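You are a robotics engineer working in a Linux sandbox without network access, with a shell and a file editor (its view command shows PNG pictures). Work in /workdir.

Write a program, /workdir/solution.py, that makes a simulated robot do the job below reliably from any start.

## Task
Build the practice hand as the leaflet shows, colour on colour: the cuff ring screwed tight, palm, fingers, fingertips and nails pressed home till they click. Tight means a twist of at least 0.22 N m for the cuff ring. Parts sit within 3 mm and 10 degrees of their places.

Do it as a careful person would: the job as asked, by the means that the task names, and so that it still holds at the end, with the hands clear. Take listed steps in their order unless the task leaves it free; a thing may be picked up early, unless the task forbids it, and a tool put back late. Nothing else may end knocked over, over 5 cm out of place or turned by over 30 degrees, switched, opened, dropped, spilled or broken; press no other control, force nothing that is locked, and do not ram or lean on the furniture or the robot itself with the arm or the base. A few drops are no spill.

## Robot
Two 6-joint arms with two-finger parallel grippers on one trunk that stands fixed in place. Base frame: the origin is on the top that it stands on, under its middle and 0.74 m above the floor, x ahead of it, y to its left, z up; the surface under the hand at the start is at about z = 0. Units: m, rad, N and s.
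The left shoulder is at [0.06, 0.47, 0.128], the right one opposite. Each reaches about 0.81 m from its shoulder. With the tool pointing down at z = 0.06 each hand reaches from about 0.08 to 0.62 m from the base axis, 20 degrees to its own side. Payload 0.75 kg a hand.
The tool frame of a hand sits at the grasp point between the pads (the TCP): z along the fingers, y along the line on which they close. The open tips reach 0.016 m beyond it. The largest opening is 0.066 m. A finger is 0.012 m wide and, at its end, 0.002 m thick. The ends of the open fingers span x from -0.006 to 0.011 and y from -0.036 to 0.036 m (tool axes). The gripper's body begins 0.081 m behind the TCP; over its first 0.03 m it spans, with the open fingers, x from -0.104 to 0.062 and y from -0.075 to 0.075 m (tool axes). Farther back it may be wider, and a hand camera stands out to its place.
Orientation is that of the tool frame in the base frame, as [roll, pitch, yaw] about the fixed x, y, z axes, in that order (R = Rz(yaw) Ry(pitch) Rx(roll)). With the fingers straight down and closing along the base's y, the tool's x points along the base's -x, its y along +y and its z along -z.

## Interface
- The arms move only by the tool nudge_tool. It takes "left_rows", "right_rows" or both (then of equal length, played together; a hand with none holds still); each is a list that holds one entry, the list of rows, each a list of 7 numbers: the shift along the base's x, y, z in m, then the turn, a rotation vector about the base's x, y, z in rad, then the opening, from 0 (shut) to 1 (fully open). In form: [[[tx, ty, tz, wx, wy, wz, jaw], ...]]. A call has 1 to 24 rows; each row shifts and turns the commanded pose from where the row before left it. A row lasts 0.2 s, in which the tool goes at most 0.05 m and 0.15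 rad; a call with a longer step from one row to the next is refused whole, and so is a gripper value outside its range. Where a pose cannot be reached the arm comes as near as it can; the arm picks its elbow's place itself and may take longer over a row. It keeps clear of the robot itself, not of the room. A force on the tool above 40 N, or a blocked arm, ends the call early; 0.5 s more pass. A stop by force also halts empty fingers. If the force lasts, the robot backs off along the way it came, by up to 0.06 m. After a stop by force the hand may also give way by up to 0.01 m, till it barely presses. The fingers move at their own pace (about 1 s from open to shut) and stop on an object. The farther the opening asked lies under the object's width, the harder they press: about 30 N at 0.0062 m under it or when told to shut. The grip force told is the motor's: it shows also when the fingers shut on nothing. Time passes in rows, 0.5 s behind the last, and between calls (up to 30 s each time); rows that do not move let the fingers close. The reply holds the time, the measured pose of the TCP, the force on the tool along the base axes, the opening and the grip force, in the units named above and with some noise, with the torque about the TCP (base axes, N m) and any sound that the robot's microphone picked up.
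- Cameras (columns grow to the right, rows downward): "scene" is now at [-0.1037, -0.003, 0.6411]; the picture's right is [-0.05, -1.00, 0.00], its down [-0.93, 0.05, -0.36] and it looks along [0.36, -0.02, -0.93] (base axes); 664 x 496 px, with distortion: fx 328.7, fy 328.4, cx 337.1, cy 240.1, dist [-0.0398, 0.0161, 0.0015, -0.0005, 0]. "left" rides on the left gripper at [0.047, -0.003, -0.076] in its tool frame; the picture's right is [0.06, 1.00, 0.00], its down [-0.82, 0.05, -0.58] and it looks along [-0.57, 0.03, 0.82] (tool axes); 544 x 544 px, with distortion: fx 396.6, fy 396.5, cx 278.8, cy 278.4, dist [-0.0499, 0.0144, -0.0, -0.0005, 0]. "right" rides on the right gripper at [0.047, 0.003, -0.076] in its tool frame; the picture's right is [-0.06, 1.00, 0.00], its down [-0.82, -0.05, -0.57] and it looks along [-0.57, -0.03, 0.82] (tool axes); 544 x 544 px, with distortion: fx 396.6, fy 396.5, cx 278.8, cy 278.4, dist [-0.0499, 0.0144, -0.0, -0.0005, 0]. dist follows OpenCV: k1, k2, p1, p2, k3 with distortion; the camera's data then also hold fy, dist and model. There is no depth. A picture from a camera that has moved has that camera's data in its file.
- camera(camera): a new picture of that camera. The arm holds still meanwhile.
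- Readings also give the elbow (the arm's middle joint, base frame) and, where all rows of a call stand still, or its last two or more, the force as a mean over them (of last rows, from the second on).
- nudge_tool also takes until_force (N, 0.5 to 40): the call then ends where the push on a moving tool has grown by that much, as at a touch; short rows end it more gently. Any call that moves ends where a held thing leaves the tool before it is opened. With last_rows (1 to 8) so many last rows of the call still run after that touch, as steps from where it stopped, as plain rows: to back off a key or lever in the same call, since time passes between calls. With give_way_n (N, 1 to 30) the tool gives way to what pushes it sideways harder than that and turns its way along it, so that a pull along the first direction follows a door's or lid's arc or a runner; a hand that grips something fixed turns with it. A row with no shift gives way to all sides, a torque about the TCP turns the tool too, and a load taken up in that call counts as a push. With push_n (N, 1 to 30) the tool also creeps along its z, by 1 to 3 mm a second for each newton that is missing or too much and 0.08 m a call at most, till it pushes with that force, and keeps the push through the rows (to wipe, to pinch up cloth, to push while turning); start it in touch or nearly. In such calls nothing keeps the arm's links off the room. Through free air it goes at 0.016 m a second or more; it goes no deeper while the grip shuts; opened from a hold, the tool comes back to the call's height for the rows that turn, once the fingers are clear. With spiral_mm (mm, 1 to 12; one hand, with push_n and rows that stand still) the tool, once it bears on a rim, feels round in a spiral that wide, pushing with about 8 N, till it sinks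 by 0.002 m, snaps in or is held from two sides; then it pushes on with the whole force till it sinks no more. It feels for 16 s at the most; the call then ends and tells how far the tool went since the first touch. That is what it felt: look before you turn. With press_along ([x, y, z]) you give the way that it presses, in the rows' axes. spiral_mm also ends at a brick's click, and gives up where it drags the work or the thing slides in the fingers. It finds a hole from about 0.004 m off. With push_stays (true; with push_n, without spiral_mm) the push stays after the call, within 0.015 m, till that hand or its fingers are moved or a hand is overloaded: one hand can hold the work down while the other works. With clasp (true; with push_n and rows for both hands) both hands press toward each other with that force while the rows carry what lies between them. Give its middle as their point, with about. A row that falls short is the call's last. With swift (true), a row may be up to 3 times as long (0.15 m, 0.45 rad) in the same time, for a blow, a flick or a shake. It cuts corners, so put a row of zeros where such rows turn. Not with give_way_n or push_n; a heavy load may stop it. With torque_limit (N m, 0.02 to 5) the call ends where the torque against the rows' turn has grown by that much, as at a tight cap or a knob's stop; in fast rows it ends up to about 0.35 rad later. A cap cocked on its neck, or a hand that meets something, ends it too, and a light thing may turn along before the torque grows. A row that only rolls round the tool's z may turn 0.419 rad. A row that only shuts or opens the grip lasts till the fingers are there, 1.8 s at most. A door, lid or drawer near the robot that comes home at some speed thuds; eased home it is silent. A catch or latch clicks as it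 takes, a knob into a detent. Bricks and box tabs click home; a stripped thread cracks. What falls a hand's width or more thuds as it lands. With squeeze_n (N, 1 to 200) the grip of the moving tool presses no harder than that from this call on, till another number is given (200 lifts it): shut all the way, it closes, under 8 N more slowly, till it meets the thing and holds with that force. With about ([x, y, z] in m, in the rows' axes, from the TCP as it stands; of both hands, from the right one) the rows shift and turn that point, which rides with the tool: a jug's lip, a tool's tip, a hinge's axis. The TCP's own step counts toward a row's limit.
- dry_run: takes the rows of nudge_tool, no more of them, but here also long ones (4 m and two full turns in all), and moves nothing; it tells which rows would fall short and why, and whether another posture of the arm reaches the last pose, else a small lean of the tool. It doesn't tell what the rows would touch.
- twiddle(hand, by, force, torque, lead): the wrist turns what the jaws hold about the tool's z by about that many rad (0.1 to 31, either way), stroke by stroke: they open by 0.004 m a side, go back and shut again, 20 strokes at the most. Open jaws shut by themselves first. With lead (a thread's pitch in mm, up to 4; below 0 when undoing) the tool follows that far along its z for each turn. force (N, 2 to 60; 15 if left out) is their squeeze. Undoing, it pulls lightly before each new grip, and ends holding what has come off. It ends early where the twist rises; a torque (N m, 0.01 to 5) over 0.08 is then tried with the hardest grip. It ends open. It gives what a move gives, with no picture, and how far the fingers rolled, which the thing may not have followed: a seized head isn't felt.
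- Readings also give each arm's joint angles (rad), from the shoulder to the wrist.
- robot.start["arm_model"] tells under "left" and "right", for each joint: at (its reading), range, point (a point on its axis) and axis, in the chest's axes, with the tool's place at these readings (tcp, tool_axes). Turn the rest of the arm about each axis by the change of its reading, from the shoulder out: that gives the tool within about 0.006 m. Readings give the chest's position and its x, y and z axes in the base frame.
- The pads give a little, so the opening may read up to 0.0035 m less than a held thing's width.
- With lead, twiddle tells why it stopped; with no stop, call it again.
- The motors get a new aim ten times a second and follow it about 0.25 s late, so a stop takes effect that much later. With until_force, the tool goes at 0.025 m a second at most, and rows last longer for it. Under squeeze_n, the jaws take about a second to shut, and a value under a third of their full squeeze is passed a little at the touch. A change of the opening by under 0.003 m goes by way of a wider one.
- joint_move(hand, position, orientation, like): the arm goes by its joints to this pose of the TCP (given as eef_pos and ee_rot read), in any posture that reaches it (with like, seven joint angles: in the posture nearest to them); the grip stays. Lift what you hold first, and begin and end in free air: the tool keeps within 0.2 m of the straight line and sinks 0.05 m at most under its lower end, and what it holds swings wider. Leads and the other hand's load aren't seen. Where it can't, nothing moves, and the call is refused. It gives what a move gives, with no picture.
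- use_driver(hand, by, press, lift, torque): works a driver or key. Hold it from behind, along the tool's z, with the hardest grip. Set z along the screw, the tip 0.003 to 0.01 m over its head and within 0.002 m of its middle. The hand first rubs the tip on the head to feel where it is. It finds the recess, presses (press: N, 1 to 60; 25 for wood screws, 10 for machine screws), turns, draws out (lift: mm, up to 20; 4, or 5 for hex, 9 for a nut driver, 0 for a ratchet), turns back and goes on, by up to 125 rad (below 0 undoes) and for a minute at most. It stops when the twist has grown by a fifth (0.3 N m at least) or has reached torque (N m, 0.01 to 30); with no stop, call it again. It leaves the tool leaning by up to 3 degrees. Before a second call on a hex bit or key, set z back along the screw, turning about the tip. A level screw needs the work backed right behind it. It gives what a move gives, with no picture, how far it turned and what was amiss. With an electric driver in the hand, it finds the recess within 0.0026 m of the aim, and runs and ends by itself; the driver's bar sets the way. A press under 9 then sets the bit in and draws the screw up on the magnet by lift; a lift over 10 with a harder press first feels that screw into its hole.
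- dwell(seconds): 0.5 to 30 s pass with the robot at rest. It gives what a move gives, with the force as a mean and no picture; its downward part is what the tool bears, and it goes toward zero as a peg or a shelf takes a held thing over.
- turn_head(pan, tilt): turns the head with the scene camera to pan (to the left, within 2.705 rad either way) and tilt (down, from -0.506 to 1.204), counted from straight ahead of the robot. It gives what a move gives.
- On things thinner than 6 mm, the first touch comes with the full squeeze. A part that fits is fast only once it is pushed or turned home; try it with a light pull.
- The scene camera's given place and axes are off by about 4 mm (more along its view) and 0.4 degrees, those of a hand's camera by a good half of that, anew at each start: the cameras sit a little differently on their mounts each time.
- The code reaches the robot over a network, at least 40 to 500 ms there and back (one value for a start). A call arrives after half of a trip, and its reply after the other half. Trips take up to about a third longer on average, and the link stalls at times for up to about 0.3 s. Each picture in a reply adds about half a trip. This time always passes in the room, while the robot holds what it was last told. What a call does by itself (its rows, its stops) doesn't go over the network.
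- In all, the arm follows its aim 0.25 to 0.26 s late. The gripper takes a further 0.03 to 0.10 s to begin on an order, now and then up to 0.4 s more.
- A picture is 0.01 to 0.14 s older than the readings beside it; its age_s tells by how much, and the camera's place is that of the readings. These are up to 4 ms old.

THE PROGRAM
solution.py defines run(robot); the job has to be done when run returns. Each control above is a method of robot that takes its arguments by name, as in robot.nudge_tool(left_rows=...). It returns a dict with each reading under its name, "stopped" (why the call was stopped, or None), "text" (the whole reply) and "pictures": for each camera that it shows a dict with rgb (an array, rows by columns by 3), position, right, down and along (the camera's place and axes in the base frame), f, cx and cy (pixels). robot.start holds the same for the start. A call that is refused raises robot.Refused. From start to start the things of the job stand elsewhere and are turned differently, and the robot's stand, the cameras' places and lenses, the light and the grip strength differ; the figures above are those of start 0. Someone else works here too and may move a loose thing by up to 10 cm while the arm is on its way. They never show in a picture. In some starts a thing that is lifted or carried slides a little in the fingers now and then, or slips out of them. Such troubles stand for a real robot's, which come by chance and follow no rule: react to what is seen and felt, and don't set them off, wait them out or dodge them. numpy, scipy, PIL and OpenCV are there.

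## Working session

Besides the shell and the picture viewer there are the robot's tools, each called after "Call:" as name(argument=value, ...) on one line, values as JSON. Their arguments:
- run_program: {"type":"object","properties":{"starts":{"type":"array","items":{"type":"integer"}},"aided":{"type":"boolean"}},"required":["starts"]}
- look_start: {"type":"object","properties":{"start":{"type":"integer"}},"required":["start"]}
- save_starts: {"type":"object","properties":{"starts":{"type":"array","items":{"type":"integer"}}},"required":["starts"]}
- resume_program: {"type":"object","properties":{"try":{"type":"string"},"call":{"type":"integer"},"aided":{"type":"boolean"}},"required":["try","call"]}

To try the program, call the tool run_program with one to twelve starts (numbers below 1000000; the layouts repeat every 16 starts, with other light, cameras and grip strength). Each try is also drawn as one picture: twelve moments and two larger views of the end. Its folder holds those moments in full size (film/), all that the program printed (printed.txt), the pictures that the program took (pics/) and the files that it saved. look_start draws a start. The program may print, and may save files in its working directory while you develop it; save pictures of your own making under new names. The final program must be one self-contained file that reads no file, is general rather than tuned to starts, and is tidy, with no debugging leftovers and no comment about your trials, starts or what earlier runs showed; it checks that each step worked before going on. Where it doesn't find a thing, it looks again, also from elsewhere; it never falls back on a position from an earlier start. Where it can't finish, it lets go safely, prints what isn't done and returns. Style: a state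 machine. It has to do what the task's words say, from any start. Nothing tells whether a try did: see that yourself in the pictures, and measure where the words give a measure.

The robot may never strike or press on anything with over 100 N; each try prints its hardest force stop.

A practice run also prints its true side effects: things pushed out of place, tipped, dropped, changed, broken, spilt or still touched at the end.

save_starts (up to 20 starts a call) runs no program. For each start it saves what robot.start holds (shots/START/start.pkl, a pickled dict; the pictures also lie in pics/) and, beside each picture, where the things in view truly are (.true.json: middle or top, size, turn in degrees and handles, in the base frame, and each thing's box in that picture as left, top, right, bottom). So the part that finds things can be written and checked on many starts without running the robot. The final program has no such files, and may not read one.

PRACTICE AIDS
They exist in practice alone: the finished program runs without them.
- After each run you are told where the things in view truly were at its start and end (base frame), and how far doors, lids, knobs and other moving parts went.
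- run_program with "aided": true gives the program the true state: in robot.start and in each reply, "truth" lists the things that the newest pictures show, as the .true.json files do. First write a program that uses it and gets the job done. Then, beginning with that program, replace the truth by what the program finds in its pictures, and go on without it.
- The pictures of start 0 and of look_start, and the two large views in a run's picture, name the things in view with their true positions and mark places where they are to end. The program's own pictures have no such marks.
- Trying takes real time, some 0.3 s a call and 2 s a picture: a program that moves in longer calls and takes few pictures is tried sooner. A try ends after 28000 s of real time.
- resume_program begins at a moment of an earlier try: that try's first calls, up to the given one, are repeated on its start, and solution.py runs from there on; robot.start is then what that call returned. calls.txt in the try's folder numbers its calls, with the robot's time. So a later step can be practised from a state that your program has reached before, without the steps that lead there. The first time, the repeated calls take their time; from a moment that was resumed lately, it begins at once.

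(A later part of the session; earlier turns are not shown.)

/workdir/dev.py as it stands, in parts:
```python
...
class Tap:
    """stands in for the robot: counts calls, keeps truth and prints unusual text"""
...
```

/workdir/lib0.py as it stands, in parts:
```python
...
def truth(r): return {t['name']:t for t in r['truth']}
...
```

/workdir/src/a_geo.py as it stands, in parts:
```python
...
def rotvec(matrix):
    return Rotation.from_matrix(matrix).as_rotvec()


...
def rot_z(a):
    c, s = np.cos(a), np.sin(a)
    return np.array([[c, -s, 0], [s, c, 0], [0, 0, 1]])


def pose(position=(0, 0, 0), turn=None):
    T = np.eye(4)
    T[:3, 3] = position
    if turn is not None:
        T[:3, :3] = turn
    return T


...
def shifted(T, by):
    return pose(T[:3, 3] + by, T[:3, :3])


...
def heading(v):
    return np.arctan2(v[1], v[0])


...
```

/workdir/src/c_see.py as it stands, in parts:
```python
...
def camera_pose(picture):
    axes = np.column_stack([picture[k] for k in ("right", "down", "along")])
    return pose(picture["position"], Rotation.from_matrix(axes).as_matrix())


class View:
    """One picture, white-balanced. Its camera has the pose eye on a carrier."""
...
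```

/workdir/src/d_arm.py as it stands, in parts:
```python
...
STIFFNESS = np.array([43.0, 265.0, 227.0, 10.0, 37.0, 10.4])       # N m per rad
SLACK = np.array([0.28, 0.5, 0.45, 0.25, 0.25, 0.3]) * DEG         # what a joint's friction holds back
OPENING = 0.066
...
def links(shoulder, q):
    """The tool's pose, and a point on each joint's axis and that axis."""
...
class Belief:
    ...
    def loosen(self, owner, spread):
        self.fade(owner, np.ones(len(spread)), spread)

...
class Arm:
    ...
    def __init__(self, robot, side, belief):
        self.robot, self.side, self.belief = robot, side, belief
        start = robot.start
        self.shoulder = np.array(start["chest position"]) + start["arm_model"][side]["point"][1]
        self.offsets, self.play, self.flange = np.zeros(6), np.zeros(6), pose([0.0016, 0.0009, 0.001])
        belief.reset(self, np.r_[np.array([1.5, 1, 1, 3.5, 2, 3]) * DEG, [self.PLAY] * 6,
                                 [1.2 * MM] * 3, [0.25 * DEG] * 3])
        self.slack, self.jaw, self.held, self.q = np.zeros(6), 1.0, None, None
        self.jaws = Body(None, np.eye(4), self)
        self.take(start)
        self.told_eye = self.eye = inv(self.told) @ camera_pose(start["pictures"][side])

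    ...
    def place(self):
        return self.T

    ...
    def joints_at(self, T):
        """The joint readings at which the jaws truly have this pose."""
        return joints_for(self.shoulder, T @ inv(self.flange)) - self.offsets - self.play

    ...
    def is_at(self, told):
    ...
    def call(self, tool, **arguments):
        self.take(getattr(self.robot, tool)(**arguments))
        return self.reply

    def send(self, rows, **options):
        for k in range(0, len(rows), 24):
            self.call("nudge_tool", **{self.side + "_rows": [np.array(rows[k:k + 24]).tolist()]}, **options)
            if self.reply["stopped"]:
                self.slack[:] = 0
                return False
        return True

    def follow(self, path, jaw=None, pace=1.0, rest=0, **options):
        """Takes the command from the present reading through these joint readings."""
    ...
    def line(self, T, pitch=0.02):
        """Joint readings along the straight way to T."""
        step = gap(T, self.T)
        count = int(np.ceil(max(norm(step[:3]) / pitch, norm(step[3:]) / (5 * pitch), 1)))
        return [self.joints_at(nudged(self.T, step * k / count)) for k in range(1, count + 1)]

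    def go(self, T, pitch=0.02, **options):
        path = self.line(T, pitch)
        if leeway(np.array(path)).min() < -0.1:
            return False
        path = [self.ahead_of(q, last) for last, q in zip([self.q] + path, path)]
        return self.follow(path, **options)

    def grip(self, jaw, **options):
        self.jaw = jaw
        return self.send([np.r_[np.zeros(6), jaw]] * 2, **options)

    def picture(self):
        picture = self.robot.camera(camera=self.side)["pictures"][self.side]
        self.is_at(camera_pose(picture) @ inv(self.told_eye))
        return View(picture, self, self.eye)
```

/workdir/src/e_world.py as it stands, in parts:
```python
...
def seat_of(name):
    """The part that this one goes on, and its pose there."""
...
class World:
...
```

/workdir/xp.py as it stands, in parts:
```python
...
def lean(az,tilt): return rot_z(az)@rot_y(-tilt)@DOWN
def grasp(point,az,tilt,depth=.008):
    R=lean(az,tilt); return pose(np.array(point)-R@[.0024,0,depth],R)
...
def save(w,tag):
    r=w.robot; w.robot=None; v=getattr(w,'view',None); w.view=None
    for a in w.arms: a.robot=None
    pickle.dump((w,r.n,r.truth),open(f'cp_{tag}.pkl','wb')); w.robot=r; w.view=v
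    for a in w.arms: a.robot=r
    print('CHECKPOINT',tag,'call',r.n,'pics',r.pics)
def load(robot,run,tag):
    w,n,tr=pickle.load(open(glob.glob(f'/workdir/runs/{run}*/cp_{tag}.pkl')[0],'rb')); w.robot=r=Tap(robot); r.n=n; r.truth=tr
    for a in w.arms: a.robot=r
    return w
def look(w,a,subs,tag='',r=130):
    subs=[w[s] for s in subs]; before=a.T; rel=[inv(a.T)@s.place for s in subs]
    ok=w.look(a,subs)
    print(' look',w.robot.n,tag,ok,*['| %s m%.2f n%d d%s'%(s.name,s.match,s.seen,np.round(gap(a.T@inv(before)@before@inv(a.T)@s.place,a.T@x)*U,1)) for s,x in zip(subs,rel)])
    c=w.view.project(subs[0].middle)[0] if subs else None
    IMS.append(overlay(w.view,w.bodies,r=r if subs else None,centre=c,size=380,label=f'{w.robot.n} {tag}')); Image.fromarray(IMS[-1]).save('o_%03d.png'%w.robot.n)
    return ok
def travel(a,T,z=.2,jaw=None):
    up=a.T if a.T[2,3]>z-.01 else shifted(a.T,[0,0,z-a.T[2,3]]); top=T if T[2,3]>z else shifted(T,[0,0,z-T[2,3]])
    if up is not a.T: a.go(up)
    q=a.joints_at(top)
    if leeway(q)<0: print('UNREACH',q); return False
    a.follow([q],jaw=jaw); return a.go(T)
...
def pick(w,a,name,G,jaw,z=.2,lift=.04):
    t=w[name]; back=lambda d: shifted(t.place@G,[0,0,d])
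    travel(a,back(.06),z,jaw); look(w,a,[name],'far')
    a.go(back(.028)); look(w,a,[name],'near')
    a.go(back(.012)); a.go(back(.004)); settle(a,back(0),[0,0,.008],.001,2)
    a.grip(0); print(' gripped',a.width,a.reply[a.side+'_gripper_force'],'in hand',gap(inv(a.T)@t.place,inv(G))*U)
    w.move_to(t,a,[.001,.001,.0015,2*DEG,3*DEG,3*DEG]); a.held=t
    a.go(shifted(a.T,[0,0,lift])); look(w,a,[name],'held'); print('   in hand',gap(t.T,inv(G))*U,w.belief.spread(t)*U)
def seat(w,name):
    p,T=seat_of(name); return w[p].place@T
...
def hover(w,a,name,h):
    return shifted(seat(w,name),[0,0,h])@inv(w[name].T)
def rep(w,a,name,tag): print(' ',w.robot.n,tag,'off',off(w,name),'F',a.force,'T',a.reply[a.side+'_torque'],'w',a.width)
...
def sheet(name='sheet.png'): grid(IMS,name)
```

Call:
run_program(starts=[8], aided=true)

```text
start 8: the program ran to its end; ended at 70 s after 56 calls; force stops 0; side effects: none; picture: runs/011_start8/film.png
truly, at the start (base frame, m): practice hand base middle [0.211, 0.017, 0.019], turned 8.0 degrees; wrist piece middle [0.059, 0.199, 0.025], turned -80.0 degrees; cuff ring middle [0.075, -0.132, 0.008], turned -136.0 degrees; palm piece middle [0.331, -0.139, 0.055], turned -2.0 degrees; red-banded finger middle [0.119, 0.254, 0.019], turned -90.0 degrees; red-banded fingertip middle [0.189, 0.464, 0.018], turned 10.0 degrees; red nail tip middle [0.236, -0.224, 0.03], turned -57.0 degrees; yellow-banded finger middle [0.318, 0.435, 0.025], turned 70.0 degrees; yellow-banded fingertip middle [0.162, 0.347, 0.02], turned -74.0 degrees; green-banded finger middle [0.353, 0.049, 0.027], turned 158.0 degrees; green-banded fingertip middle [0.263, 0.289, 0.032], turned -130.0 degrees; blue-banded finger middle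 [0.257, 0.126, 0.026], turned 134.0 degrees; blue-banded fingertip middle [0.098, 0.026, 0.021], turned 69.0 degrees; purple-banded finger middle [0.339, 0.185, 0.02], turned -165.0 degrees; purple-banded fingertip middle [0.249, 0.376, 0.028], turned -143.0 degrees; finger board middle [0.247, 0.285, 0.009], turned -90.0 degrees
truly, at the end (base frame, m): practice hand base middle [0.197, -0.03, 0.019], turned 76.0 degrees; wrist piece middle [0.197, -0.03, 0.051], turned 78.0 degrees; cuff ring middle [0.075, -0.132, 0.008], turned -136.0 degrees; palm piece middle [0.331, -0.139, 0.055], turned -2.0 degrees; red-banded finger middle [0.119, 0.254, 0.019], turned -90.0 degrees; red-banded fingertip middle [0.189, 0.464, 0.018], turned 10.0 degrees; red nail tip middle [0.237, -0.225, 0.03], turned -57.0 degrees; yellow-banded finger middle [0.318, 0.435, 0.025], turned 70.0 degrees; yellow-banded fingertip middle [0.162, 0.347, 0.02], turned -74.0 degrees; yellow nail tip middle [0.289, -0.305, 0.03], turned -57.0 degrees; green-banded finger middle [0.353, 0.049, 0.027], turned 158.0 degrees; green-banded fingertip middle [0.263, 0.289, 0.032], turned -130.0 degrees; green nail tip middle [0.211, -0.184, 0.03], turned -57.0 degrees; blue-banded finger middle [0.257, 0.126, 0.026], turned 134.0 degrees; blue-banded fingertip middle [0.098, 0.026, 0.021], turned 69.0 degrees; blue nail tip middle [0.185, -0.144, 0.03], turned -57.0 degrees
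.84 n206 d[ 2.5  1.4 -1.7 -0.   0.  -0.1] | wrist m0.81 n314 d[ 0.   0.1 -0.   0.   0.   0. ]
  35 over off [-1.05  3.96 47.21  0.36 -0.33  0.25] F [  2.3 -11.8   0.7] T [0.04, -0.02, 0.02] w 0.0332
 look 37 over True | base m0.82 n207 d[ 0.9  0.6 -0.4  0.1  0.1  0. ] | wrist m0.83 n318 d[ 0.  0. -0. -0.  0.  0.]
  37 over off [ 0.97 -0.14 28.83 -0.12  0.3   0.15] F [ 1.3 -3.3  2.9] T [0.06, 0.05, 0.07] w 0.0332
  38 h0.02 off [ 2.26 -0.87 19.78  0.12  0.16 -0.09] F [-0.4 -0.7  1.9] T [0.1, 0.01, 0.08] w 0.0332
  39 h0.016 off [ 2.26 -1.07 12.71  0.01 -0.36 -0.1 ] F [-1.8  6.8 -0.2] T [-0.01, 0.05, -0.09] w 0.0332
  40 h0.013 off [-2.11 -1.59 12.35 -0.1   0.62 -0.02] F [-0.3  2.1 -0.2] T [-0.02, -0.06, -0.01] w 0.0332
 look 41 at True | base m0.85 n232 d[ 1.6  0.4 -0.5 -0.  -0.  -0. ] | wrist m0.81 n320 d[ 0.  0. -0.  0.  0. -0.]
  41 at off [-2.84 -0.16 12.86 -0.09  0.59  0.  ] F [-0.3  2.1 -0.2] T [-0.02, -0.06, -0.01] w 0.0332
CHECKPOINT wristover call 41 pics 12
  42 h0.01 off [-1.62 -1.01 12.42 -0.28  0.75 -0.09] F [ 1.9 -8.7  9.3] T [0.12, 0.04, 0.01] w 0.0332
  43 h0.006 off [-1.57 -0.75 12.43 -0.4   0.69 -0.09] F [ 2.  -6.8 15.3] T [0.19, -0.02, -0.08] w 0.0332
  44 h0.002 off [-2.52 -0.81 11.58 -0.39  0.98 -0.1 ] F [-0.8  0.3 19.4] T [0.34, -0.02, -0.06] w 0.0332
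  45 h-0.002 off [-3.03 -0.79 11.09 -0.57  0.93  0.01] F [-3.   5.8 26.5] T [0.51, 0.1, -0.05] w 0.0332
  46 push off [-3.38 -1.09 11.07 -0.68  1.1   0.18] F [-2.1  7.7 28.2] T [0.34, 0.03, -0.08] w 0.0332
  47 push off [-3.57 -1.13 10.96 -0.68  1.1   0.18] F [-3.5  6.  32.9] T [0.53, 0.09, 0.04] w 0.0332
  48 push off [-3.9  -1.12 10.79 -0.91  1.05  0.12] F [-3.5  6.7 35.4] T [0.44, 0.05, 0.0] w 0.0332
 look 49 pressed False | base m0.84 n242 d[ 0.9  0.8  0.  -0.1  0.1  0.1] | wrist m0.19 n319 d[-0.  0.  0. -0. -0. -0.]
  49 pressed off [-4.9  -0.34 10.74 -0.96  0.97  0.03] F [-3.5  6.7 35.4] T [0.44, 0.05, 0.0] w 0.0332
  50 eased off [-4.01 -1.04 10.76 -0.91  1.05  0.12] F [-1.2  1.  28.5] T [0.43, 0.01, -0.1] w 0.0332
 look 53 after True | wrist m0.83 n335 d[ 1.1  1.3 -0.2  0.1  0.2  0.2] | base m0.83 n258 d[ 1.1  1.2 -0.9 -0.   0.1  0.1]
  53 after off [ 0.05  0.03  0.65  0.05 -0.09  0.05] F [-0.8  1.6 -2.7] T [-0.05, 0.06, 0.08] w 0.0564
CHECKPOINT wrist call 56 pics 14
[-0.82  0.42 -0.43  1.89 -0.17 -0.73] [ 1.67  0.69  1.59  0.12  0.09 -0.  ] [0.15 0.18 0.27 0.18 0.28 0.36]
[ 1.09  0.22 -0.23 -1.49 -1.09  0.58] [ 0.99  0.83  0.9  -0.01  0.1   0.  ] [0.15 0.23 0.36 0.18 0.31 0.36]
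```

```bash
cd /workdir; cat $(ls -d runs/* | tail -1)/printed.txt | cut -c1-250
```

```text
 look 5 far True | base m0.93 n388 d[-2.1 -7.1  0.8 -0.7  1.8 -0.8]
 look 7 near True | base m0.91 n457 d[-0.4  0.4  0.3  0.   0.  -0.1]
 settle 1 [ 0.42 -0.73  0.57] [ 0.08 -0.08  0.3 ]
0.0487
 look 13 turned True | base m0.54 n513 d[-1.5  4.  -0.8  0.8 -0.2 -0. ]
[ 2.95 -7.64  0.72 -0.72 -0.71  0.52] [ 2.8 10.6 -1.3]
 look 16 free True | base m0.85 n431 d[  0.6   0.3  -0.5   0.1   0.1 -11.6]
[ 3.01 -8.54  0.06  0.07  0.01 12.35] {'name': 'practice hand base', 'centre': [0.197, -0.03, 0.019], 'size': [0.12, 0.12, 0.038], 'yaw': 76.0, 'tilt': 0, 'foot_top_z': [0.0, 0.038]}
CHECKPOINT base call 19 pics 6
0 [-1.58 -0.03  2.32  0.    0.85 -0.18] [-1.3   0.64  1.19 -0.    1.31 -2.65]
180 [-1.57 -0.05  2.35  0.    0.84  2.96] [-1.31  0.66  1.15 -0.    1.33  0.48]
 look 23 far True | wrist m0.79 n237 d[-3.9  3.7  1.3  0.5  1.8  1.3]
 look 25 near True | wrist m0.86 n297 d[ 0.7 -0.3  0.3  0.1  0.1  0.1]
 settle 1 [-0.07 -0.47  1.73] [-0.26  0.02 -0.05]
 gripped 0.0332 31.3 in hand [ 0.52  0.27 -1.74 -0.06  0.25  0.05]
 look 31 held True | wrist m0.86 n321 d[ 0.3 -0.6 -0.1  0.2  0.1 -0.2]
   in hand [ 1.13  0.04 -1.66 -0.1   0.01  0.23] [0.13 0.12 0.14 0.26 0.26 0.36]
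 look 35 over True | base m0.84 n206 d[ 2.5  1.4 -1.7 -0.   0.  -0.1] | wrist m0.81 n314 d[ 0.   0.1 -0.   0.   0.   0. ]
  35 over off [-1.05  3.96 47.21  0.36 -0.33  0.25] F [  2.3 -11.8   0.7] T [0.04, -0.02, 0.02] w 0.0332
 look 37 over True | base m0.82 n207 d[ 0.9  0.6 -0.4  0.1  0.1  0. ] | wrist m0.83 n318 d[ 0.  0. -0. -0.  0.  0.]
  37 over off [ 0.97 -0.14 28.83 -0.12  0.3   0.15] F [ 1.3 -3.3  2.9] T [0.06, 0.05, 0.07] w 0.0332
  38 h0.02 off [ 2.26 -0.87 19.78  0.12  0.16 -0.09] F [-0.4 -0.7  1.9] T [0.1, 0.01, 0.08] w 0.0332
  39 h0.016 off [ 2.26 -1.07 12.71  0.01 -0.36 -0.1 ] F [-1.8  6.8 -0.2] T [-0.01, 0.05, -0.09] w 0.0332
  40 h0.013 off [-2.11 -1.59 12.35 -0.1   0.62 -0.02] F [-0.3  2.1 -0.2] T [-0.02, -0.06, -0.01] w 0.0332
 look 41 at True | base m0.85 n232 d[ 1.6  0.4 -0.5 -0.  -0.  -0. ] | wrist m0.81 n320 d[ 0.  0. -0.  0.  0. -0.]
  41 at off [-2.84 -0.16 12.86 -0.09  0.59  0.  ] F [-0.3  2.1 -0.2] T [-0.02, -0.06, -0.01] w 0.0332
CHECKPOINT wristover call 41 pics 12
  42 h0.01 off [-1.62 -1.01 12.42 -0.28  0.75 -0.09] F [ 1.9 -8.7  9.3] T [0.12, 0.04, 0.01] w 0.0332
  43 h0.006 off [-1.57 -0.75 12.43 -0.4   0.69 -0.09] F [ 2.  -6.8 15.3] T [0.19, -0.02, -0.08] w 0.0332
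  44 h0.002 off [-2.52 -0.81 11.58 -0.39  0.98 -0.1 ] F [-0.8  0.3 19.4] T [0.34, -0.02, -0.06] w 0.0332
  45 h-0.002 off [-3.03 -0.79 11.09 -0.57  0.93  0.01] F [-3.   5.8 26.5] T [0.51, 0.1, -0.05] w 0.0332
  46 push off [-3.38 -1.09 11.07 -0.68  1.1   0.18] F [-2.1  7.7 28.2] T [0.34, 0.03, -0.08] w 0.0332
  47 push off [-3.57 -1.13 10.96 -0.68  1.1   0.18] F [-3.5  6.  32.9] T [0.53, 0.09, 0.04] w 0.0332
  48 push off [-3.9  -1.12 10.79 -0.91  1.05  0.12] F [-3.5  6.7 35.4] T [0.44, 0.05, 0.0] w 0.0332
 look 49 pressed False | base m0.84 n242 d[ 0.9  0.8  0.  -0.1  0.1  0.1] | wrist m0.19 n319 d[-0.  0.  0. -0. -0. -0.]
  49 pressed off [-4.9  -0.34 10.74 -0.96  0.97  0.03] F [-3.5  6.7 35.4] T [0.44, 0.05, 0.0] w 0.0332
  50 eased off [-4.01 -1.04 10.76 -0.91  1.05  0.12] F [-1.2  1.  28.5] T [0.43, 0.01, -0.1] w 0.0332
 look 53 after True | wrist m0.83 n335 d[ 1.1  1.3 -0.2  0.1  0.2  0.2] | base m0.83 n258 d[ 1.1  1.2 -0.9 -0.   0.1  0.1]
  53 after off [ 0.05  0.03  0.65  0.05 -0.09  0.05] F [-0.8  1.6 -2.7] T [-0.05, 0.06, 0.08] w 0.0564
CHECKPOINT wrist call 56 pics 14
[-0.82  0.42 -0.43  1.89 -0.17 -0.73] [ 1.67  0.69  1.59  0.12  0.09 -0.  ] [0.15 0.18 0.27 0.18 0.28 0.36]
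[ 1.09  0.22 -0.23 -1.49 -1.09  0.58] [ 0.99  0.83  0.9  -0.01  0.1   0.  ] [0.15 0.23 0.36 0.18 0.31 0.36]
```

View /workdir/runs/011_start8/sheet.png

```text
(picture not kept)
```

```bash
cd /workdir; sed -n '1,4p;40,44p' runs/011_start8/calls.txt | cut -c1-200
```

```text
1 0.1 s camera
2 0.3 s camera
3 3.8 s nudge_tool
4 5.2 s nudge_tool
40 54.6 s nudge_tool
41 54.7 s camera
42 55.7 s nudge_tool
43 56.8 s nudge_tool
44 57.5 s nudge_tool
```

```bash
cd /workdir; cat >> xp.py <<'E'
def quiet():
    sys.stdout=open('log.txt','w',buffering=1)
E
cat > solution.py <<'E'
import sys; sys.path.insert(0,'/workdir')
from xp import *
def run(robot):
    quiet(); r=Tap(robot); w=World(r); L,R=w.arms; rng=np.random.default_rng(0); D=[]
    def note(tag,a,dq): D.append((tag,r.clock,a.q.copy(),np.array(dq),a.told.copy(),np.r_[a.force,a.reply[a.side+'_torque']],np.array(a.reply[a.side+'_joint angles'])))
    T=pose([.16,0,.22],lean(np.arctan2(-.47,.1),.5)); a=L
    a.follow([a.joints_at(T)],rest=3); q0=a.q.copy(); note('arrive',a,np.zeros(6))
    for k in range(3):
        a.picture(); note('pic',a,np.zeros(6)); a.call('dwell',seconds=.5); note('dwell',a,np.zeros(6))
    c=np.zeros(6); last=links(a.shoulder,q0)[0]
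    def step(c2,tag,n=1):
        nonlocal c,last
        T=links(a.shoulder,q0+c2)[0]; a.send([np.r_[gap(T,last)/n,1]]*n); last=T; c=c2; note(tag,a,c)
    for k in range(40):
        step(np.clip(c+rng.normal(size=6)*.5*DEG,-2*DEG,2*DEG),'rnd')
        if k%2: a.call('dwell',seconds=.5); note('dwell',a,c)
    for k in range(30): step(c+.1*DEG*np.array([1,1,1,1,-1,1])*(1 if k<15 else -1),'ramp')
    for k in range(16): step(c+.3*DEG*np.array([1,1,1,1,-1,1])*(1 if k<8 else -1),'slow',5)
    pickle.dump((q0,D),open('d.pkl','wb'))
E
```

```text
(no output)
```

Call:
run_program(starts=[8], aided=true)

```text
start 8: the program ran to its end; ended at 112 s after 113 calls; force stops 0; side effects: none; picture: runs/012_start8/film.png
truly, at the start (base frame, m): practice hand base middle [0.211, 0.017, 0.019], turned 8.0 degrees; wrist piece middle [0.059, 0.199, 0.025], turned -80.0 degrees; cuff ring middle [0.075, -0.132, 0.008], turned -136.0 degrees; palm piece middle [0.331, -0.139, 0.055], turned -2.0 degrees; red-banded finger middle [0.119, 0.254, 0.019], turned -90.0 degrees; red-banded fingertip middle [0.189, 0.464, 0.018], turned 10.0 degrees; red nail tip middle [0.236, -0.224, 0.03], turned -57.0 degrees; yellow-banded finger middle [0.318, 0.435, 0.025], turned 70.0 degrees; yellow-banded fingertip middle [0.162, 0.347, 0.02], turned -74.0 degrees; green-banded finger middle [0.353, 0.049, 0.027], turned 158.0 degrees; green-banded fingertip middle [0.263, 0.289, 0.032], turned -130.0 degrees; blue-banded finger middle [0.257, 0.126, 0.026], turned 134.0 degrees; blue-banded fingertip middle [0.098, 0.026, 0.021], turned 69.0 degrees; purple-banded finger middle [0.339, 0.185, 0.02], turned -165.0 degrees; purple-banded fingertip middle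 [0.249, 0.376, 0.028], turned -143.0 degrees; finger board middle [0.247, 0.285, 0.009], turned -90.0 degrees
truly, at the end (base frame, m): practice hand base middle [0.211, 0.017, 0.019], turned 8.0 degrees; wrist piece middle [0.059, 0.199, 0.025], turned -80.0 degrees; cuff ring middle [0.075, -0.132, 0.008], turned -136.0 degrees; palm piece middle [0.331, -0.139, 0.055], turned -2.0 degrees; red-banded finger middle [0.119, 0.254, 0.019], turned -90.0 degrees; red-banded fingertip middle [0.189, 0.464, 0.018], turned 10.0 degrees; red nail tip middle [0.236, -0.224, 0.03], turned -57.0 degrees; yellow-banded finger middle [0.318, 0.435, 0.025], turned 70.0 degrees; yellow-banded fingertip middle [0.162, 0.347, 0.02], turned -74.0 degrees; yellow nail tip middle [0.289, -0.304, 0.03], turned -57.0 degrees; green-banded fingertip middle [0.263, 0.289, 0.032], turned -130.0 degrees; green nail tip middle [0.209, -0.184, 0.03], turned -57.0 degrees; blue-banded finger middle [0.257, 0.126, 0.026], turned 134.0 degrees; blue-banded fingertip middle [0.098, 0.026, 0.021], turned 69.0 degrees; blue nail tip middle [0.183, -0.144, 0.03], turned -57.0 degrees; purple-banded finger middle [0.339, 0.185, 0.02], turned -165.0 degrees
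```

```bash
cd /workdir; python3 -c "import matplotlib; print(matplotlib.__version__)"; cat > an.py <<'E'
from dev import *
q0,D=pickle.load(open(sorted(glob.glob('runs/*/d.pkl'))[-1],'rb'))
for d in D[:7]: print(d[0],d[1],(d[4][:3,3]-D[0][4][:3,3])*1e3,rotvec(d[4][:3,:3]@D[0][4][:3,:3].T)/DEG,(d[2]-q0)/DEG)
im=np.full((6*190,1900,3),255,np.uint8)
for j in range(6):
    y=lambda v:int(190*j+95-v/DEG*30)
    for k,d in enumerate(D[1:],1):
        x=k*16; p=D[k-1]
        cv2.line(im,(x-16,y(p[3][j])),(x,y(d[3][j])),(200,0,0),1); cv2.line(im,(x-16,y(p[2][j]-q0[j])),(x,y(d[2][j]-q0[j])),(0,0,255),1)
        cv2.circle(im,(x,y(d[2][j]-q0[j])),2,(0,160,0) if d[0]=='dwell' else (0,0,0),-1)
    cv2.line(im,(0,190*j),(1900,190*j),(0,0,0))
Image.fromarray(im).save('v/m.png')
E
python3 an.py
```

```text
arrive 3.4 [0. 0. 0.] [0. 0. 0.] [0. 0. 0. 0. 0. 0.]
pic 3.4 [-0.7  -1.02  0.53] [ 0.   -0.02 -0.09] [-0.12  0.15 -0.29  0.04  0.14 -0.05]
dwell 4.6 [ 0.  -0.2  0.2] [-0.12  0.02 -0.03] [ 0.02 -0.03  0.04 -0.08 -0.12  0.07]
pic 4.6 [-0.71 -1.26  0.79] [-0.04 -0.03 -0.1 ] [-0.13  0.16 -0.35  0.03  0.13 -0.04]
dwell 5.9 [ 0.  -0.4  0.4] [-0.12  0.02 -0.03] [ 0.02  0.   -0.04 -0.08 -0.07  0.06]
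pic 5.9 [-0.71 -1.49  1.05] [-0.09 -0.04 -0.11] [-0.13  0.18 -0.4   0.03  0.13 -0.03]
dwell 7.2 [ 0.1 -0.7  0.8] [-0.12  0.02 -0.03] [ 0.02  0.06 -0.19 -0.08  0.02  0.06]Traceback (most recent call last):
  File "<string>", line 1, in <module>
    import matplotlib; print(matplotlib.__version__)
    ^^^^^^^^^^^^^^^^^
ModuleNotFoundError: No module named 'matplotlib'
```

View /workdir/v/m.png

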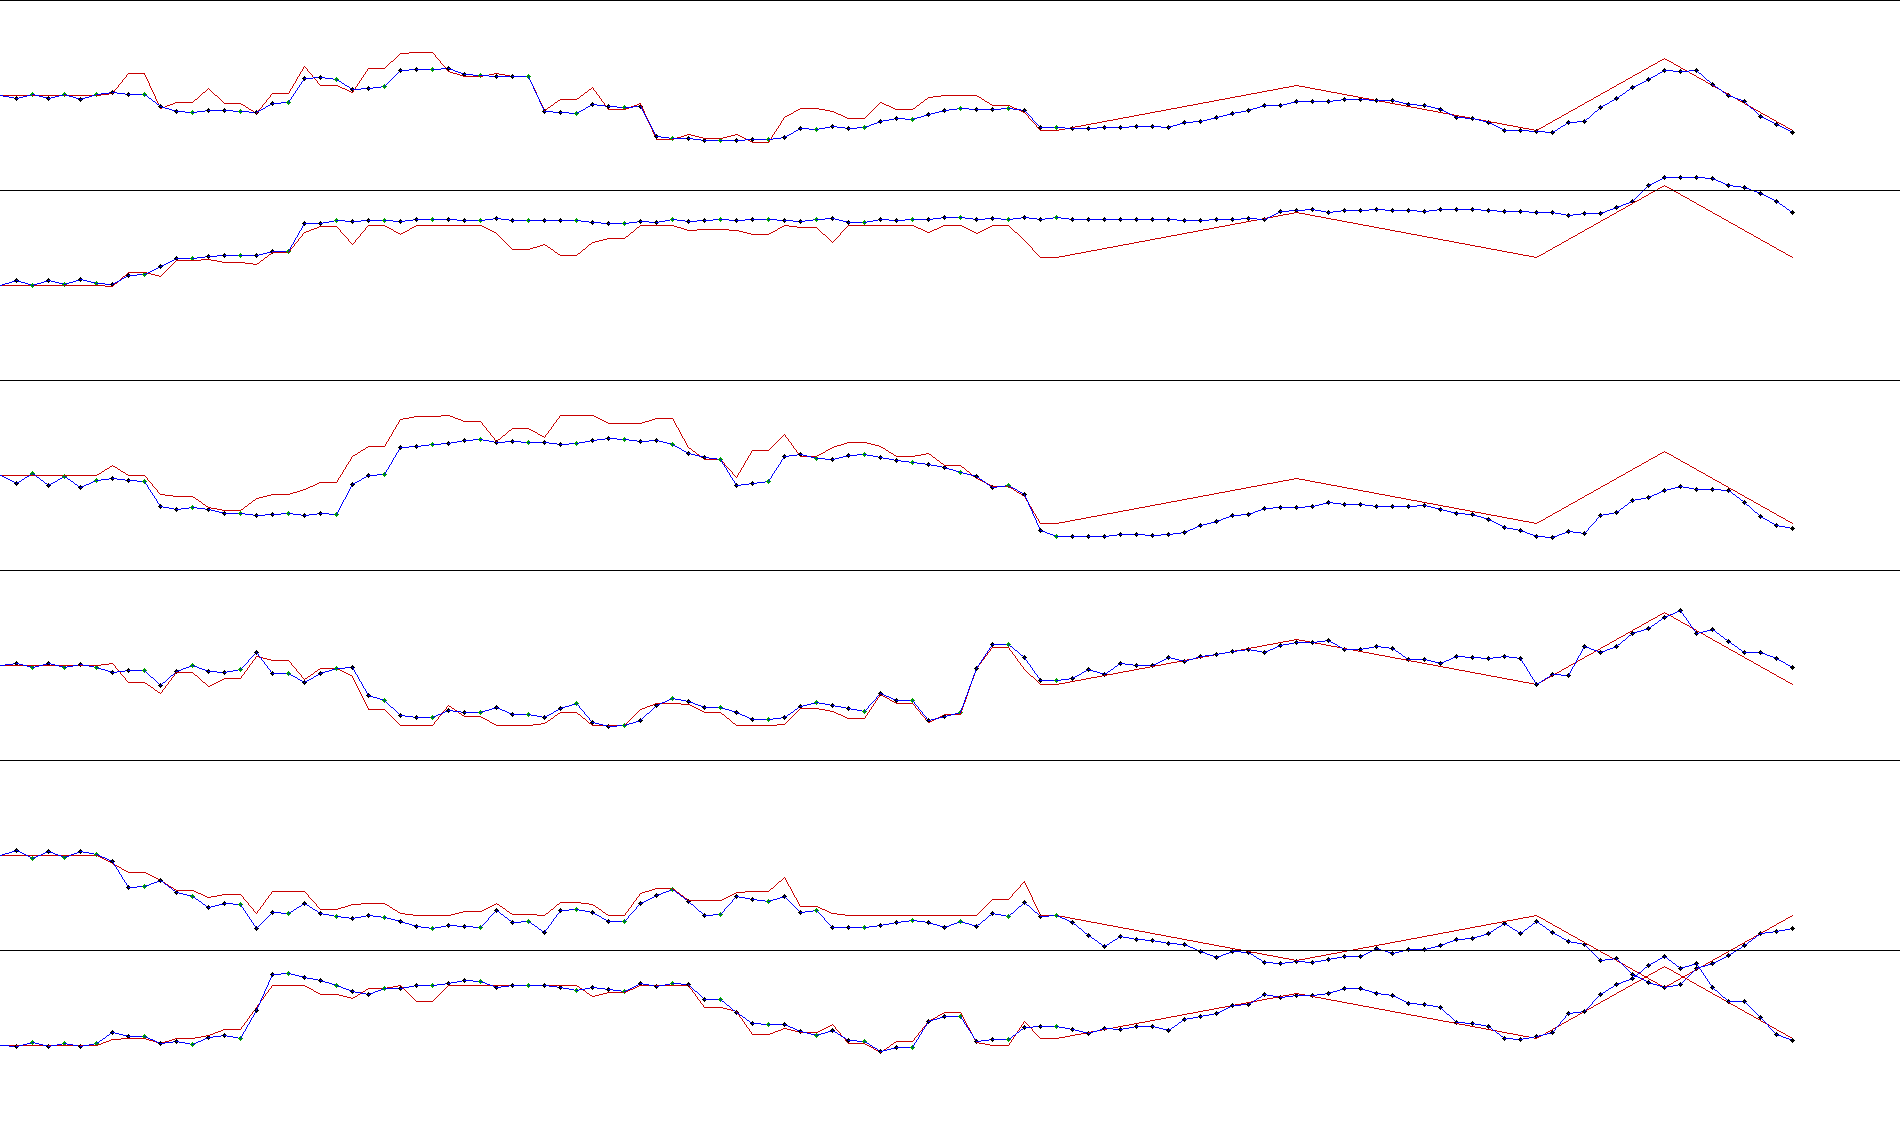

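```bash
cd /workdir; cat runs/012_start8/pics/*left.json | head -c 900; echo; cat shots/8/pics/000_left.json; python3 - <<'E'
import pickle
s=pickle.load(open('shots/8/start.pkl','rb')); print({k:v for k,v in s['pictures']['left'].items() if k!='rgb'})
import glob
L=pickle.load(open('runs/009_start8/log.pkl','rb')); print([{k:v for k,v in r['pictures'][c].items() if k in('position','right')} for t,r,c in L if isinstance(c,str)][:2])
E
```

```text
{"position": [0.2754, 0.3325, 0.3116], "right": [-0.0563, 0.9983, 0.0092], "down": [0.8249, 0.0413, 0.5638], "along": [0.5625, 0.0393, -0.8259], "f": 396.6, "cx": 278.8, "cy": 278.4, "fy": 396.5, "dist": [-0.0499, 0.0144, -0.0, -0.0005, 0], "model": "radial", "age_s": 0.049}{"position": [0.1415, 0.079, 0.2614], "right": [0.9646, 0.2611, -0.0381], "down": [0.1521, -0.4322, 0.8889], "along": [0.2156, -0.8632, -0.4566], "f": 396.6, "cx": 278.8, "cy": 278.4, "fy": 396.5, "dist": [-0.0499, 0.0144, -0.0, -0.0005, 0], "model": "radial", "age_s": 0.051}{"position": [0.1415, 0.0788, 0.2616], "right": [0.9647, 0.2609, -0.0382], "down": [0.1519, -0.4315, 0.8892], "along": [0.2155, -0.8636, -0.4559], "f": 396.6, "cx": 278.8, "cy": 278.4, "fy": 396.5, "dist": [-0.0499, 0.0144, -0.0, -0.0005, 0], "model": "radial", "age_s": 0.035}{"position": [0.1415, 0.0786, 0.2618], "right": [0.9647, 0.2607, -0.0382
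{"position": [0.2754, 0.3325, 0.3116], "right": [-0.0563, 0.9983, 0.0092], "down": [0.8249, 0.0413, 0.5638], "along": [0.5625, 0.0393, -0.8259], "f": 396.6, "cx": 278.8, "cy": 278.4, "fy": 396.5, "dist": [-0.0499, 0.0144, -0.0, -0.0005, 0], "model": "radial", "age_s": 0.049}{'position': array([0.2754, 0.3325, 0.3116]), 'right': array([-0.0563,  0.9983,  0.0092]), 'down': array([0.8249, 0.0413, 0.5638]), 'along': array([ 0.5625,  0.0393, -0.8259]), 'f': 396.6, 'cx': 278.8, 'cy': 278.4, 'fy': 396.5, 'dist': array([-0.0499,  0.0144, -0.    , -0.0005,  0.    ]), 'model': 'radial', 'age_s': 0.049}
[{'position': array([0.1142, 0.2691, 0.171 ]), 'right': array([0.9454, 0.3249, 0.0244])}, {'position': array([0.224 , 0.1744, 0.1063]), 'right': array([-0.5757, -0.8167, -0.039 ])}]
```

```bash
cd /workdir; python3 - <<'E'
s=open('src/d_arm.py').read()
s=s.replace("np.array([0.28, 0.5, 0.45, 0.25, 0.25, 0.3]) * DEG ","np.array([0.28, 0.65, 0.45, 0.12, 0.1, 0.2]) * DEG ")
s=s.replace('''        picture = self.robot.camera(camera=self.side)["pictures"][self.side]
        self.is_at(camera_pose(picture) @ inv(self.told_eye))
        return View(picture, self, self.eye)
''','''        return View(self.robot.camera(camera=self.side)["pictures"][self.side], self, self.eye)
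''').replace("self.told_eye = self.eye =","self.eye =")
open('src/d_arm.py','w').write(s)
E
cat > solution.py <<'E'
import sys; sys.path.insert(0,'/workdir')
from xp import *
def spiral(w,a,name,F=10,mm=4,n=2,**kw):
    a.send([np.r_[np.zeros(6),a.jaw]]*n,push_n=F,spiral_mm=mm,press_along=[0,0,-1],**kw); a.slack[:]=0; rep(w,a,name,'spiral t=%.1f'%w.robot.clock)
def run(robot):
  quiet()
  try:
    w=load(robot,'011','wristover'); L,R=w.arms; print(robot.start['clock'])
    spiral(w,L,'wrist'); w.belief.loosen(w['wrist'],[.001]*3+[.03]*3); look(w,L,['base','wrist'],'sp',200); rep(w,L,'wrist','looked')
    L.call('dwell',seconds=.5); rep(w,L,'wrist','dwell')
    L.grip(.85); w.put('wrist',seat_of('wrist')[1],SEATED*5,w['base']); L.held=None
    L.go(shifted(L.T,[0,0,.05])); look(w,L,['wrist','base'],'after',200); rep(w,L,'wrist','after')
    travel(L,pose([.25,.35,.25],lean(-.5,0)))
    # ring
    t=w['ring']; w.belief.loosen(t,[.002,.002,0,0,0,0]); az=heading(t.place[:3,3]-R.shoulder)-heading(t.place[:3,0])
    G=grasp([0,0,.0075],az,0,.0105); G=pose([0,0,G[2,3]],G[:3,:3])
    pick(w,R,'ring',G,1.0)
    def over(h):
        T=hover(w,R,'ring',h); c=seat(w,'ring')[:3,3]; d=heading(c-R.shoulder)-heading(-T[:3,0])
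        return pose(c)@pose(turn=rot_z(d))@pose(-c)@T
    travel(R,over(.08),.16); look(w,R,['base','ring','wrist'],'over',250); rep(w,R,'ring','over')
    R.go(over(.060)); look(w,R,['base','ring','wrist'],'over',250); rep(w,R,'ring','over')
    for h in (.052,.046,.03,.018,.014):
        R.go(over(h)); rep(w,R,'ring','h%g'%h)
    look(w,R,['base','ring','wrist'],'at',250); rep(w,R,'ring','at')
    save(w,'ringover')
    R.send([np.r_[np.zeros(6),0]]*8,push_n=4,press_along=[0,0,-1]); rep(w,R,'ring','push')
    look(w,R,['base','ring'],'on',250); rep(w,R,'ring','on')
    save(w,'ringon')
    for k in range(3):
        R.call('twiddle',hand='right',by=8,force=20,torque=.3,lead=2.0); R.jaw=R.width/OPENING; print(R.reply['text'][:600]); rep(w,R,'ring','twiddled'); R.picture(); print(w.robot.truth['ring'],w.robot.truth['base'])
  finally: sheet()
E
```

```text
(no output)
```

Call:
resume_program(try="011_start8", call=41, aided=true)

```text
start 8: the program ran to its end; ended at 252 s after 40 calls; force stops 0; side effects: none; picture: runs/013_start8/film.png
truly, at the start (base frame, m): practice hand base middle [0.211, 0.017, 0.019], turned 8.0 degrees; wrist piece middle [0.059, 0.199, 0.025], turned -80.0 degrees; cuff ring middle [0.075, -0.132, 0.008], turned -136.0 degrees; palm piece middle [0.331, -0.139, 0.055], turned -2.0 degrees; red-banded finger middle [0.119, 0.254, 0.019], turned -90.0 degrees; red-banded fingertip middle [0.189, 0.464, 0.018], turned 10.0 degrees; red nail tip middle [0.236, -0.224, 0.03], turned -57.0 degrees; yellow-banded finger middle [0.318, 0.435, 0.025], turned 70.0 degrees; yellow-banded fingertip middle [0.162, 0.347, 0.02], turned -74.0 degrees; green-banded finger middle [0.353, 0.049, 0.027], turned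 158.0 degrees; green-banded fingertip middle [0.263, 0.289, 0.032], turned -130.0 degrees; blue-banded finger middle [0.257, 0.126, 0.026], turned 134.0 degrees; blue-banded fingertip middle [0.098, 0.026, 0.021], turned 69.0 degrees; purple-banded finger middle [0.339, 0.185, 0.02], turned -165.0 degrees; purple-banded fingertip middle [0.249, 0.376, 0.028], turned -143.0 degrees; finger board middle [0.247, 0.285, 0.009], turned -90.0 degrees
truly, at the end (base frame, m): practice hand base middle [0.197, -0.031, 0.019], turned 76.0 degrees; wrist piece middle [0.197, -0.031, 0.051], turned 77.0 degrees; cuff ring middle [0.197, -0.031, 0.028], turned 70.0 degrees; palm piece middle [0.331, -0.139, 0.055], turned -2.0 degrees; red-banded finger middle [0.119, 0.254, 0.019], turned -90.0 degrees; red-banded fingertip middle [0.189, 0.464, 0.018], turned 10.0 degrees; red nail tip middle [0.237, -0.225, 0.03], turned -57.0 degrees; yellow-banded finger middle [0.318, 0.435, 0.025], turned 70.0 degrees; yellow-banded fingertip middle [0.162, 0.347, 0.02], turned -74.0 degrees; yellow nail tip middle [0.289, -0.305, 0.03], turned -57.0 degrees; green-banded finger middle [0.353, 0.049, 0.027], turned 158.0 degrees; green-banded fingertip middle [0.263, 0.289, 0.032], turned -130.0 degrees; green nail tip middle [0.211, -0.184, 0.03], turned -57.0 degrees; blue-banded finger middle [0.257, 0.126, 0.026], turned 134.0 degrees; blue-banded fingertip middle [0.098, 0.026, 0.021], turned 69.0 degrees; blue nail tip middle [0.185, -0.144, 0.03], turned -57.0 degrees
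```

```bash
cd /workdir; cat $(ls -d runs/* | tail -1)/log.txt | cut -c1-450 | grep -v "^left_\|^chest\|^right_j\|^right_el"
```

```text
54.7
   [42 nudge_tool] stopped in row 2 (left hand): it sank and bears again, or is held from two sides; the commanded pose is now the measured one the left tool went since the first touch: [0.0005, 0.0046, -0.0121] stopped in row 2 (left hand): it sank and bears again, or is held from two sides; the commanded pose is now the measured one
  42 spiral t=62.7 off [ 0.63 -1.11  0.4   0.16  1.35 -0.36] F [ 0.5 -3.9  4.5] T [0.09, -0.03, -0.02] w 0.0332
 look 43 sp True | base m0.82 n200 d[ 0.9  0.7 -0.3  0.1 -0.   0.1] | wrist m0.77 n324 d[ 0.   0.4  0.1  1.3 -0.1 -0.1]
  43 looked off [ 0.21 -0.33  0.82  0.33  0.13 -0.57] F [ 0.5 -3.9  4.5] T [0.09, -0.03, -0.02] w 0.0332
  44 dwell off [ 0.12 -0.36  0.82  0.33  0.13 -0.57] F [ 1.  -3.   3.4] T [0.14, 0.07, -0.02] w 0.0332
 look 47 after True | wrist m0.89 n256 d[ 0.7  0.6 -0.1  0.   0.2 -0.5] | base m0.77 n218 d[ 0.3  0.6 -0.7  0.1  0.   0.1]
  47 after off [ 0.16 -0.31  0.65  0.2   0.13 -0.54] F [-0.3 -0.7 -2.8] T [-0.04, 0.07, -0.04] w 0.0564
 look 53 far True | ring m0.71 n311 d[ 1.1 -2.3  0.3 -0.1  0.   0.2]
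 look 55 near True | ring m0.71 n373 d[ 0.6 -0.8  0.2 -0.1 -0.1 -0. ]
 settle 1 [-0.11  0.55  0.96] [ 0.12 -0.02  0.13]
 gripped 0.057 30.7 in hand [-0.71  0.15 -1.37  0.01 -0.24 -0.13]
 look 61 held True | ring m0.74 n415 d[ 0.2 -0.4 -0.2 -0.1 -0.1  0.4]
   in hand [-0.34 -0.02 -1.19  0.08 -0.19 -0.54] [0.14 0.12 0.15 0.29 0.3  1.12]
 look 65 over True | base m0.76 n130 d[-0.9  0.6  0.1  0.1  0.1  0. ] | ring m0.68 n411 d[ 0. -0.  0. -0. -0.  0.] | wrist m0.75 n49 d[-1.   0.4  0.   0.2 -0.1  0. ]
  65 over off [  0.19  -0.82  83.14  -0.01   0.2  132.02] F [0.5 1.3 1.5] T [-0.05, 0.05, 0.07] w 0.057
 look 67 over True | base m0.74 n148 d[-0.1  0.1 -0.4  0.   0.   0. ] | ring m0.67 n419 d[ 0. -0.  0. -0.  0.  0.] | wrist m0.56 n38 d[-0.1  0.1 -0.4  0.1  0.  -0. ]
  67 over off [  0.48   0.41  59.41   0.2    0.16 132.14] F [1.2 0.7 2. ] T [-0.07, -0.03, -0.03] w 0.057
  68 h0.052 off [ -0.35   0.74  49.95   0.21   0.14 132.53] F [0.  1.7 2.7] T [-0.08, 0.0, -0.04] w 0.057
  69 h0.046 off [  0.39   0.99  44.     0.44   0.14 132.54] F [-0.6  0.9  2.1] T [-0.1, -0.04, 0.04] w 0.057
  70 h0.03 off [ -1.5    0.66  27.83   0.15   0.2  131.99] F [-0.7  2.3  1.8] T [-0.06, 0.07, 0.0] w 0.057
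  71 h0.018 off [ -1.72   0.84  14.96   0.32   0.15 132.04] F [0.7 2.4 2. ] T [-0.07, -0.06, -0.05] w 0.057
  72 h0.014 off [ -1.48   0.45  11.52   0.58   0.09 132.16] F [-1.9 -5.   0.6] T [-0.04, 0.05, -0.06] w 0.057
 look 73 at True | base m0.82 n200 d[-0.4  0.4 -0.1  0.   0.  -0. ] | ring m0.60 n296 d[ 0.   0.  -0.   0.  -0.   0.1] | wrist m0.73 n331 d[-0.4  0.3  0.  -0.1  0.  -0.2]
  73 at off [ -1.7   -0.03  11.56   0.58   0.15 132.25] F [-1.9 -5.   0.6] T [-0.04, 0.05, -0.06] w 0.057
CHECKPOINT ringover call 73 pics 8
  74 push off [  0.42  -0.16   4.83   0.3    0.03 132.27] F [-0.3 -2.7  7.5] T [-0.04, 0.0, -0.04] w 0.057
 look 75 on True | base m0.82 n192 d[ 0.1  0.2  0.   0.  -0.  -0. ] | ring m0.54 n276 d[-0.  -0.  -0.   0.1 -0.  -0. ]
  75 on off [  0.22  -0.1    4.8    0.26   0.03 132.26] F [-0.3 -2.7  7.5] T [-0.04, 0.0, -0.04] w 0.057
CHECKPOINT ringon call 75 pics 9
   [76 twiddle] None fingers rolled: 3.875 strokes: 5
clock: 155.3
right_eef_pos: [0.2, -0.0345, 0.0348]
right_ee_rot: [-3.092, 0.002, 1.78]
right_wrist_force: [-0.6, -1.0, 1.3]
right_mean force: [-0.56, -1.47, 1.34]
right_torque: [-0.06, 0.0, 0.06]
right_grip_width: 0.066
right_gripper_force: 0.1
  76 twiddled off [  3.05  -0.25  -2.61   1.01   0.69 -17.06] F [-0.6 -1.   1.3] T [-0.06, 0.0, 0.06] w 0.066
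{'name': 'cuff ring', 'centre': [0.197, -0.03, 0.029], 'size': [0.058, 0.058, 0.015], 'yaw': -12.0, 'tilt': 0, 'foot_top_z': [0.022, 0.037]} {'name': 'practice hand base', 'centre': [0.197, -0.03, 0.019], 'size': [0.12, 0.12, 0.038], 'yaw': 76.0, 'tilt': 0, 'foot_top_z': [0.0, 0.038]}
   [78 twiddle] None fingers rolled: 4.922 strokes: 5
clock: 226.1
right_eef_pos: [0.2005, -0.0398, 0.0348]
right_ee_rot: [-3.077, -0.026, 2.126]
right_wrist_force: [1.9, 4.7, -0.5]
right_mean force: [1.5, 3.27, 0.94]
right_torque: [-0.07, -0.02, 0.0]
right_grip_width: 0.066
right_gripper_force: 0.1
  78 twiddled off [-2.06 -1.38 -2.71  2.18  0.78  2.82] F [ 1.9  4.7 -0.5] T [-0.07, -0.02, 0.0] w 0.066
{'name': 'cuff ring', 'centre': [0.197, -0.03, 0.028], 'size': [0.058, 0.058, 0.015], 'yaw': 67.0, 'tilt': 0, 'foot_top_z': [0.02, 0.035]} {'name': 'practice hand base', 'centre': [0.197, -0.03, 0.019], 'size': [0.12, 0.12, 0.038], 'yaw': 76.0, 'tilt': 0, 'foot_top_z': [0.0, 0.038]}
   [80 twiddle] the force on the tool changed by as much as was asked; the commanded pose is now the measured one stopped: the force on the tool changed by as much as was asked; the commanded pose is now the measured one fingers rolled: 0.0 strokes: 0
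clock: 251.7
right_eef_pos: [0.206, -0.0375, 0.0521]
right_ee_rot: [3.089, -0.035, -1.801]
right_wrist_force: [-1.4, -2.6, -0.5]
right_torque: [0.07, -0.07, 0.03]
right_grip_width: 0.066
right_gripper_force: 0.1
  80 twiddled off [ -0.22  -5.55  14.7    1.79  -1.18 137.64] F [-1.4 -2.6 -0.5] T [0.07, -0.07, 0.03] w 0.066
{'name': 'cuff ring', 'centre': [0.197, -0.031, 0.028], 'size': [0.058, 0.058, 0.015], 'yaw': 70.0, 'tilt': 0, 'foot_top_z': [0.02, 0.035]} {'name': 'practice hand base', 'centre': [0.197, -0.031, 0.019], 'size': [0.12, 0.12, 0.038], 'yaw': 76.0, 'tilt': 0, 'foot_top_z': [0.0, 0.038]}
```

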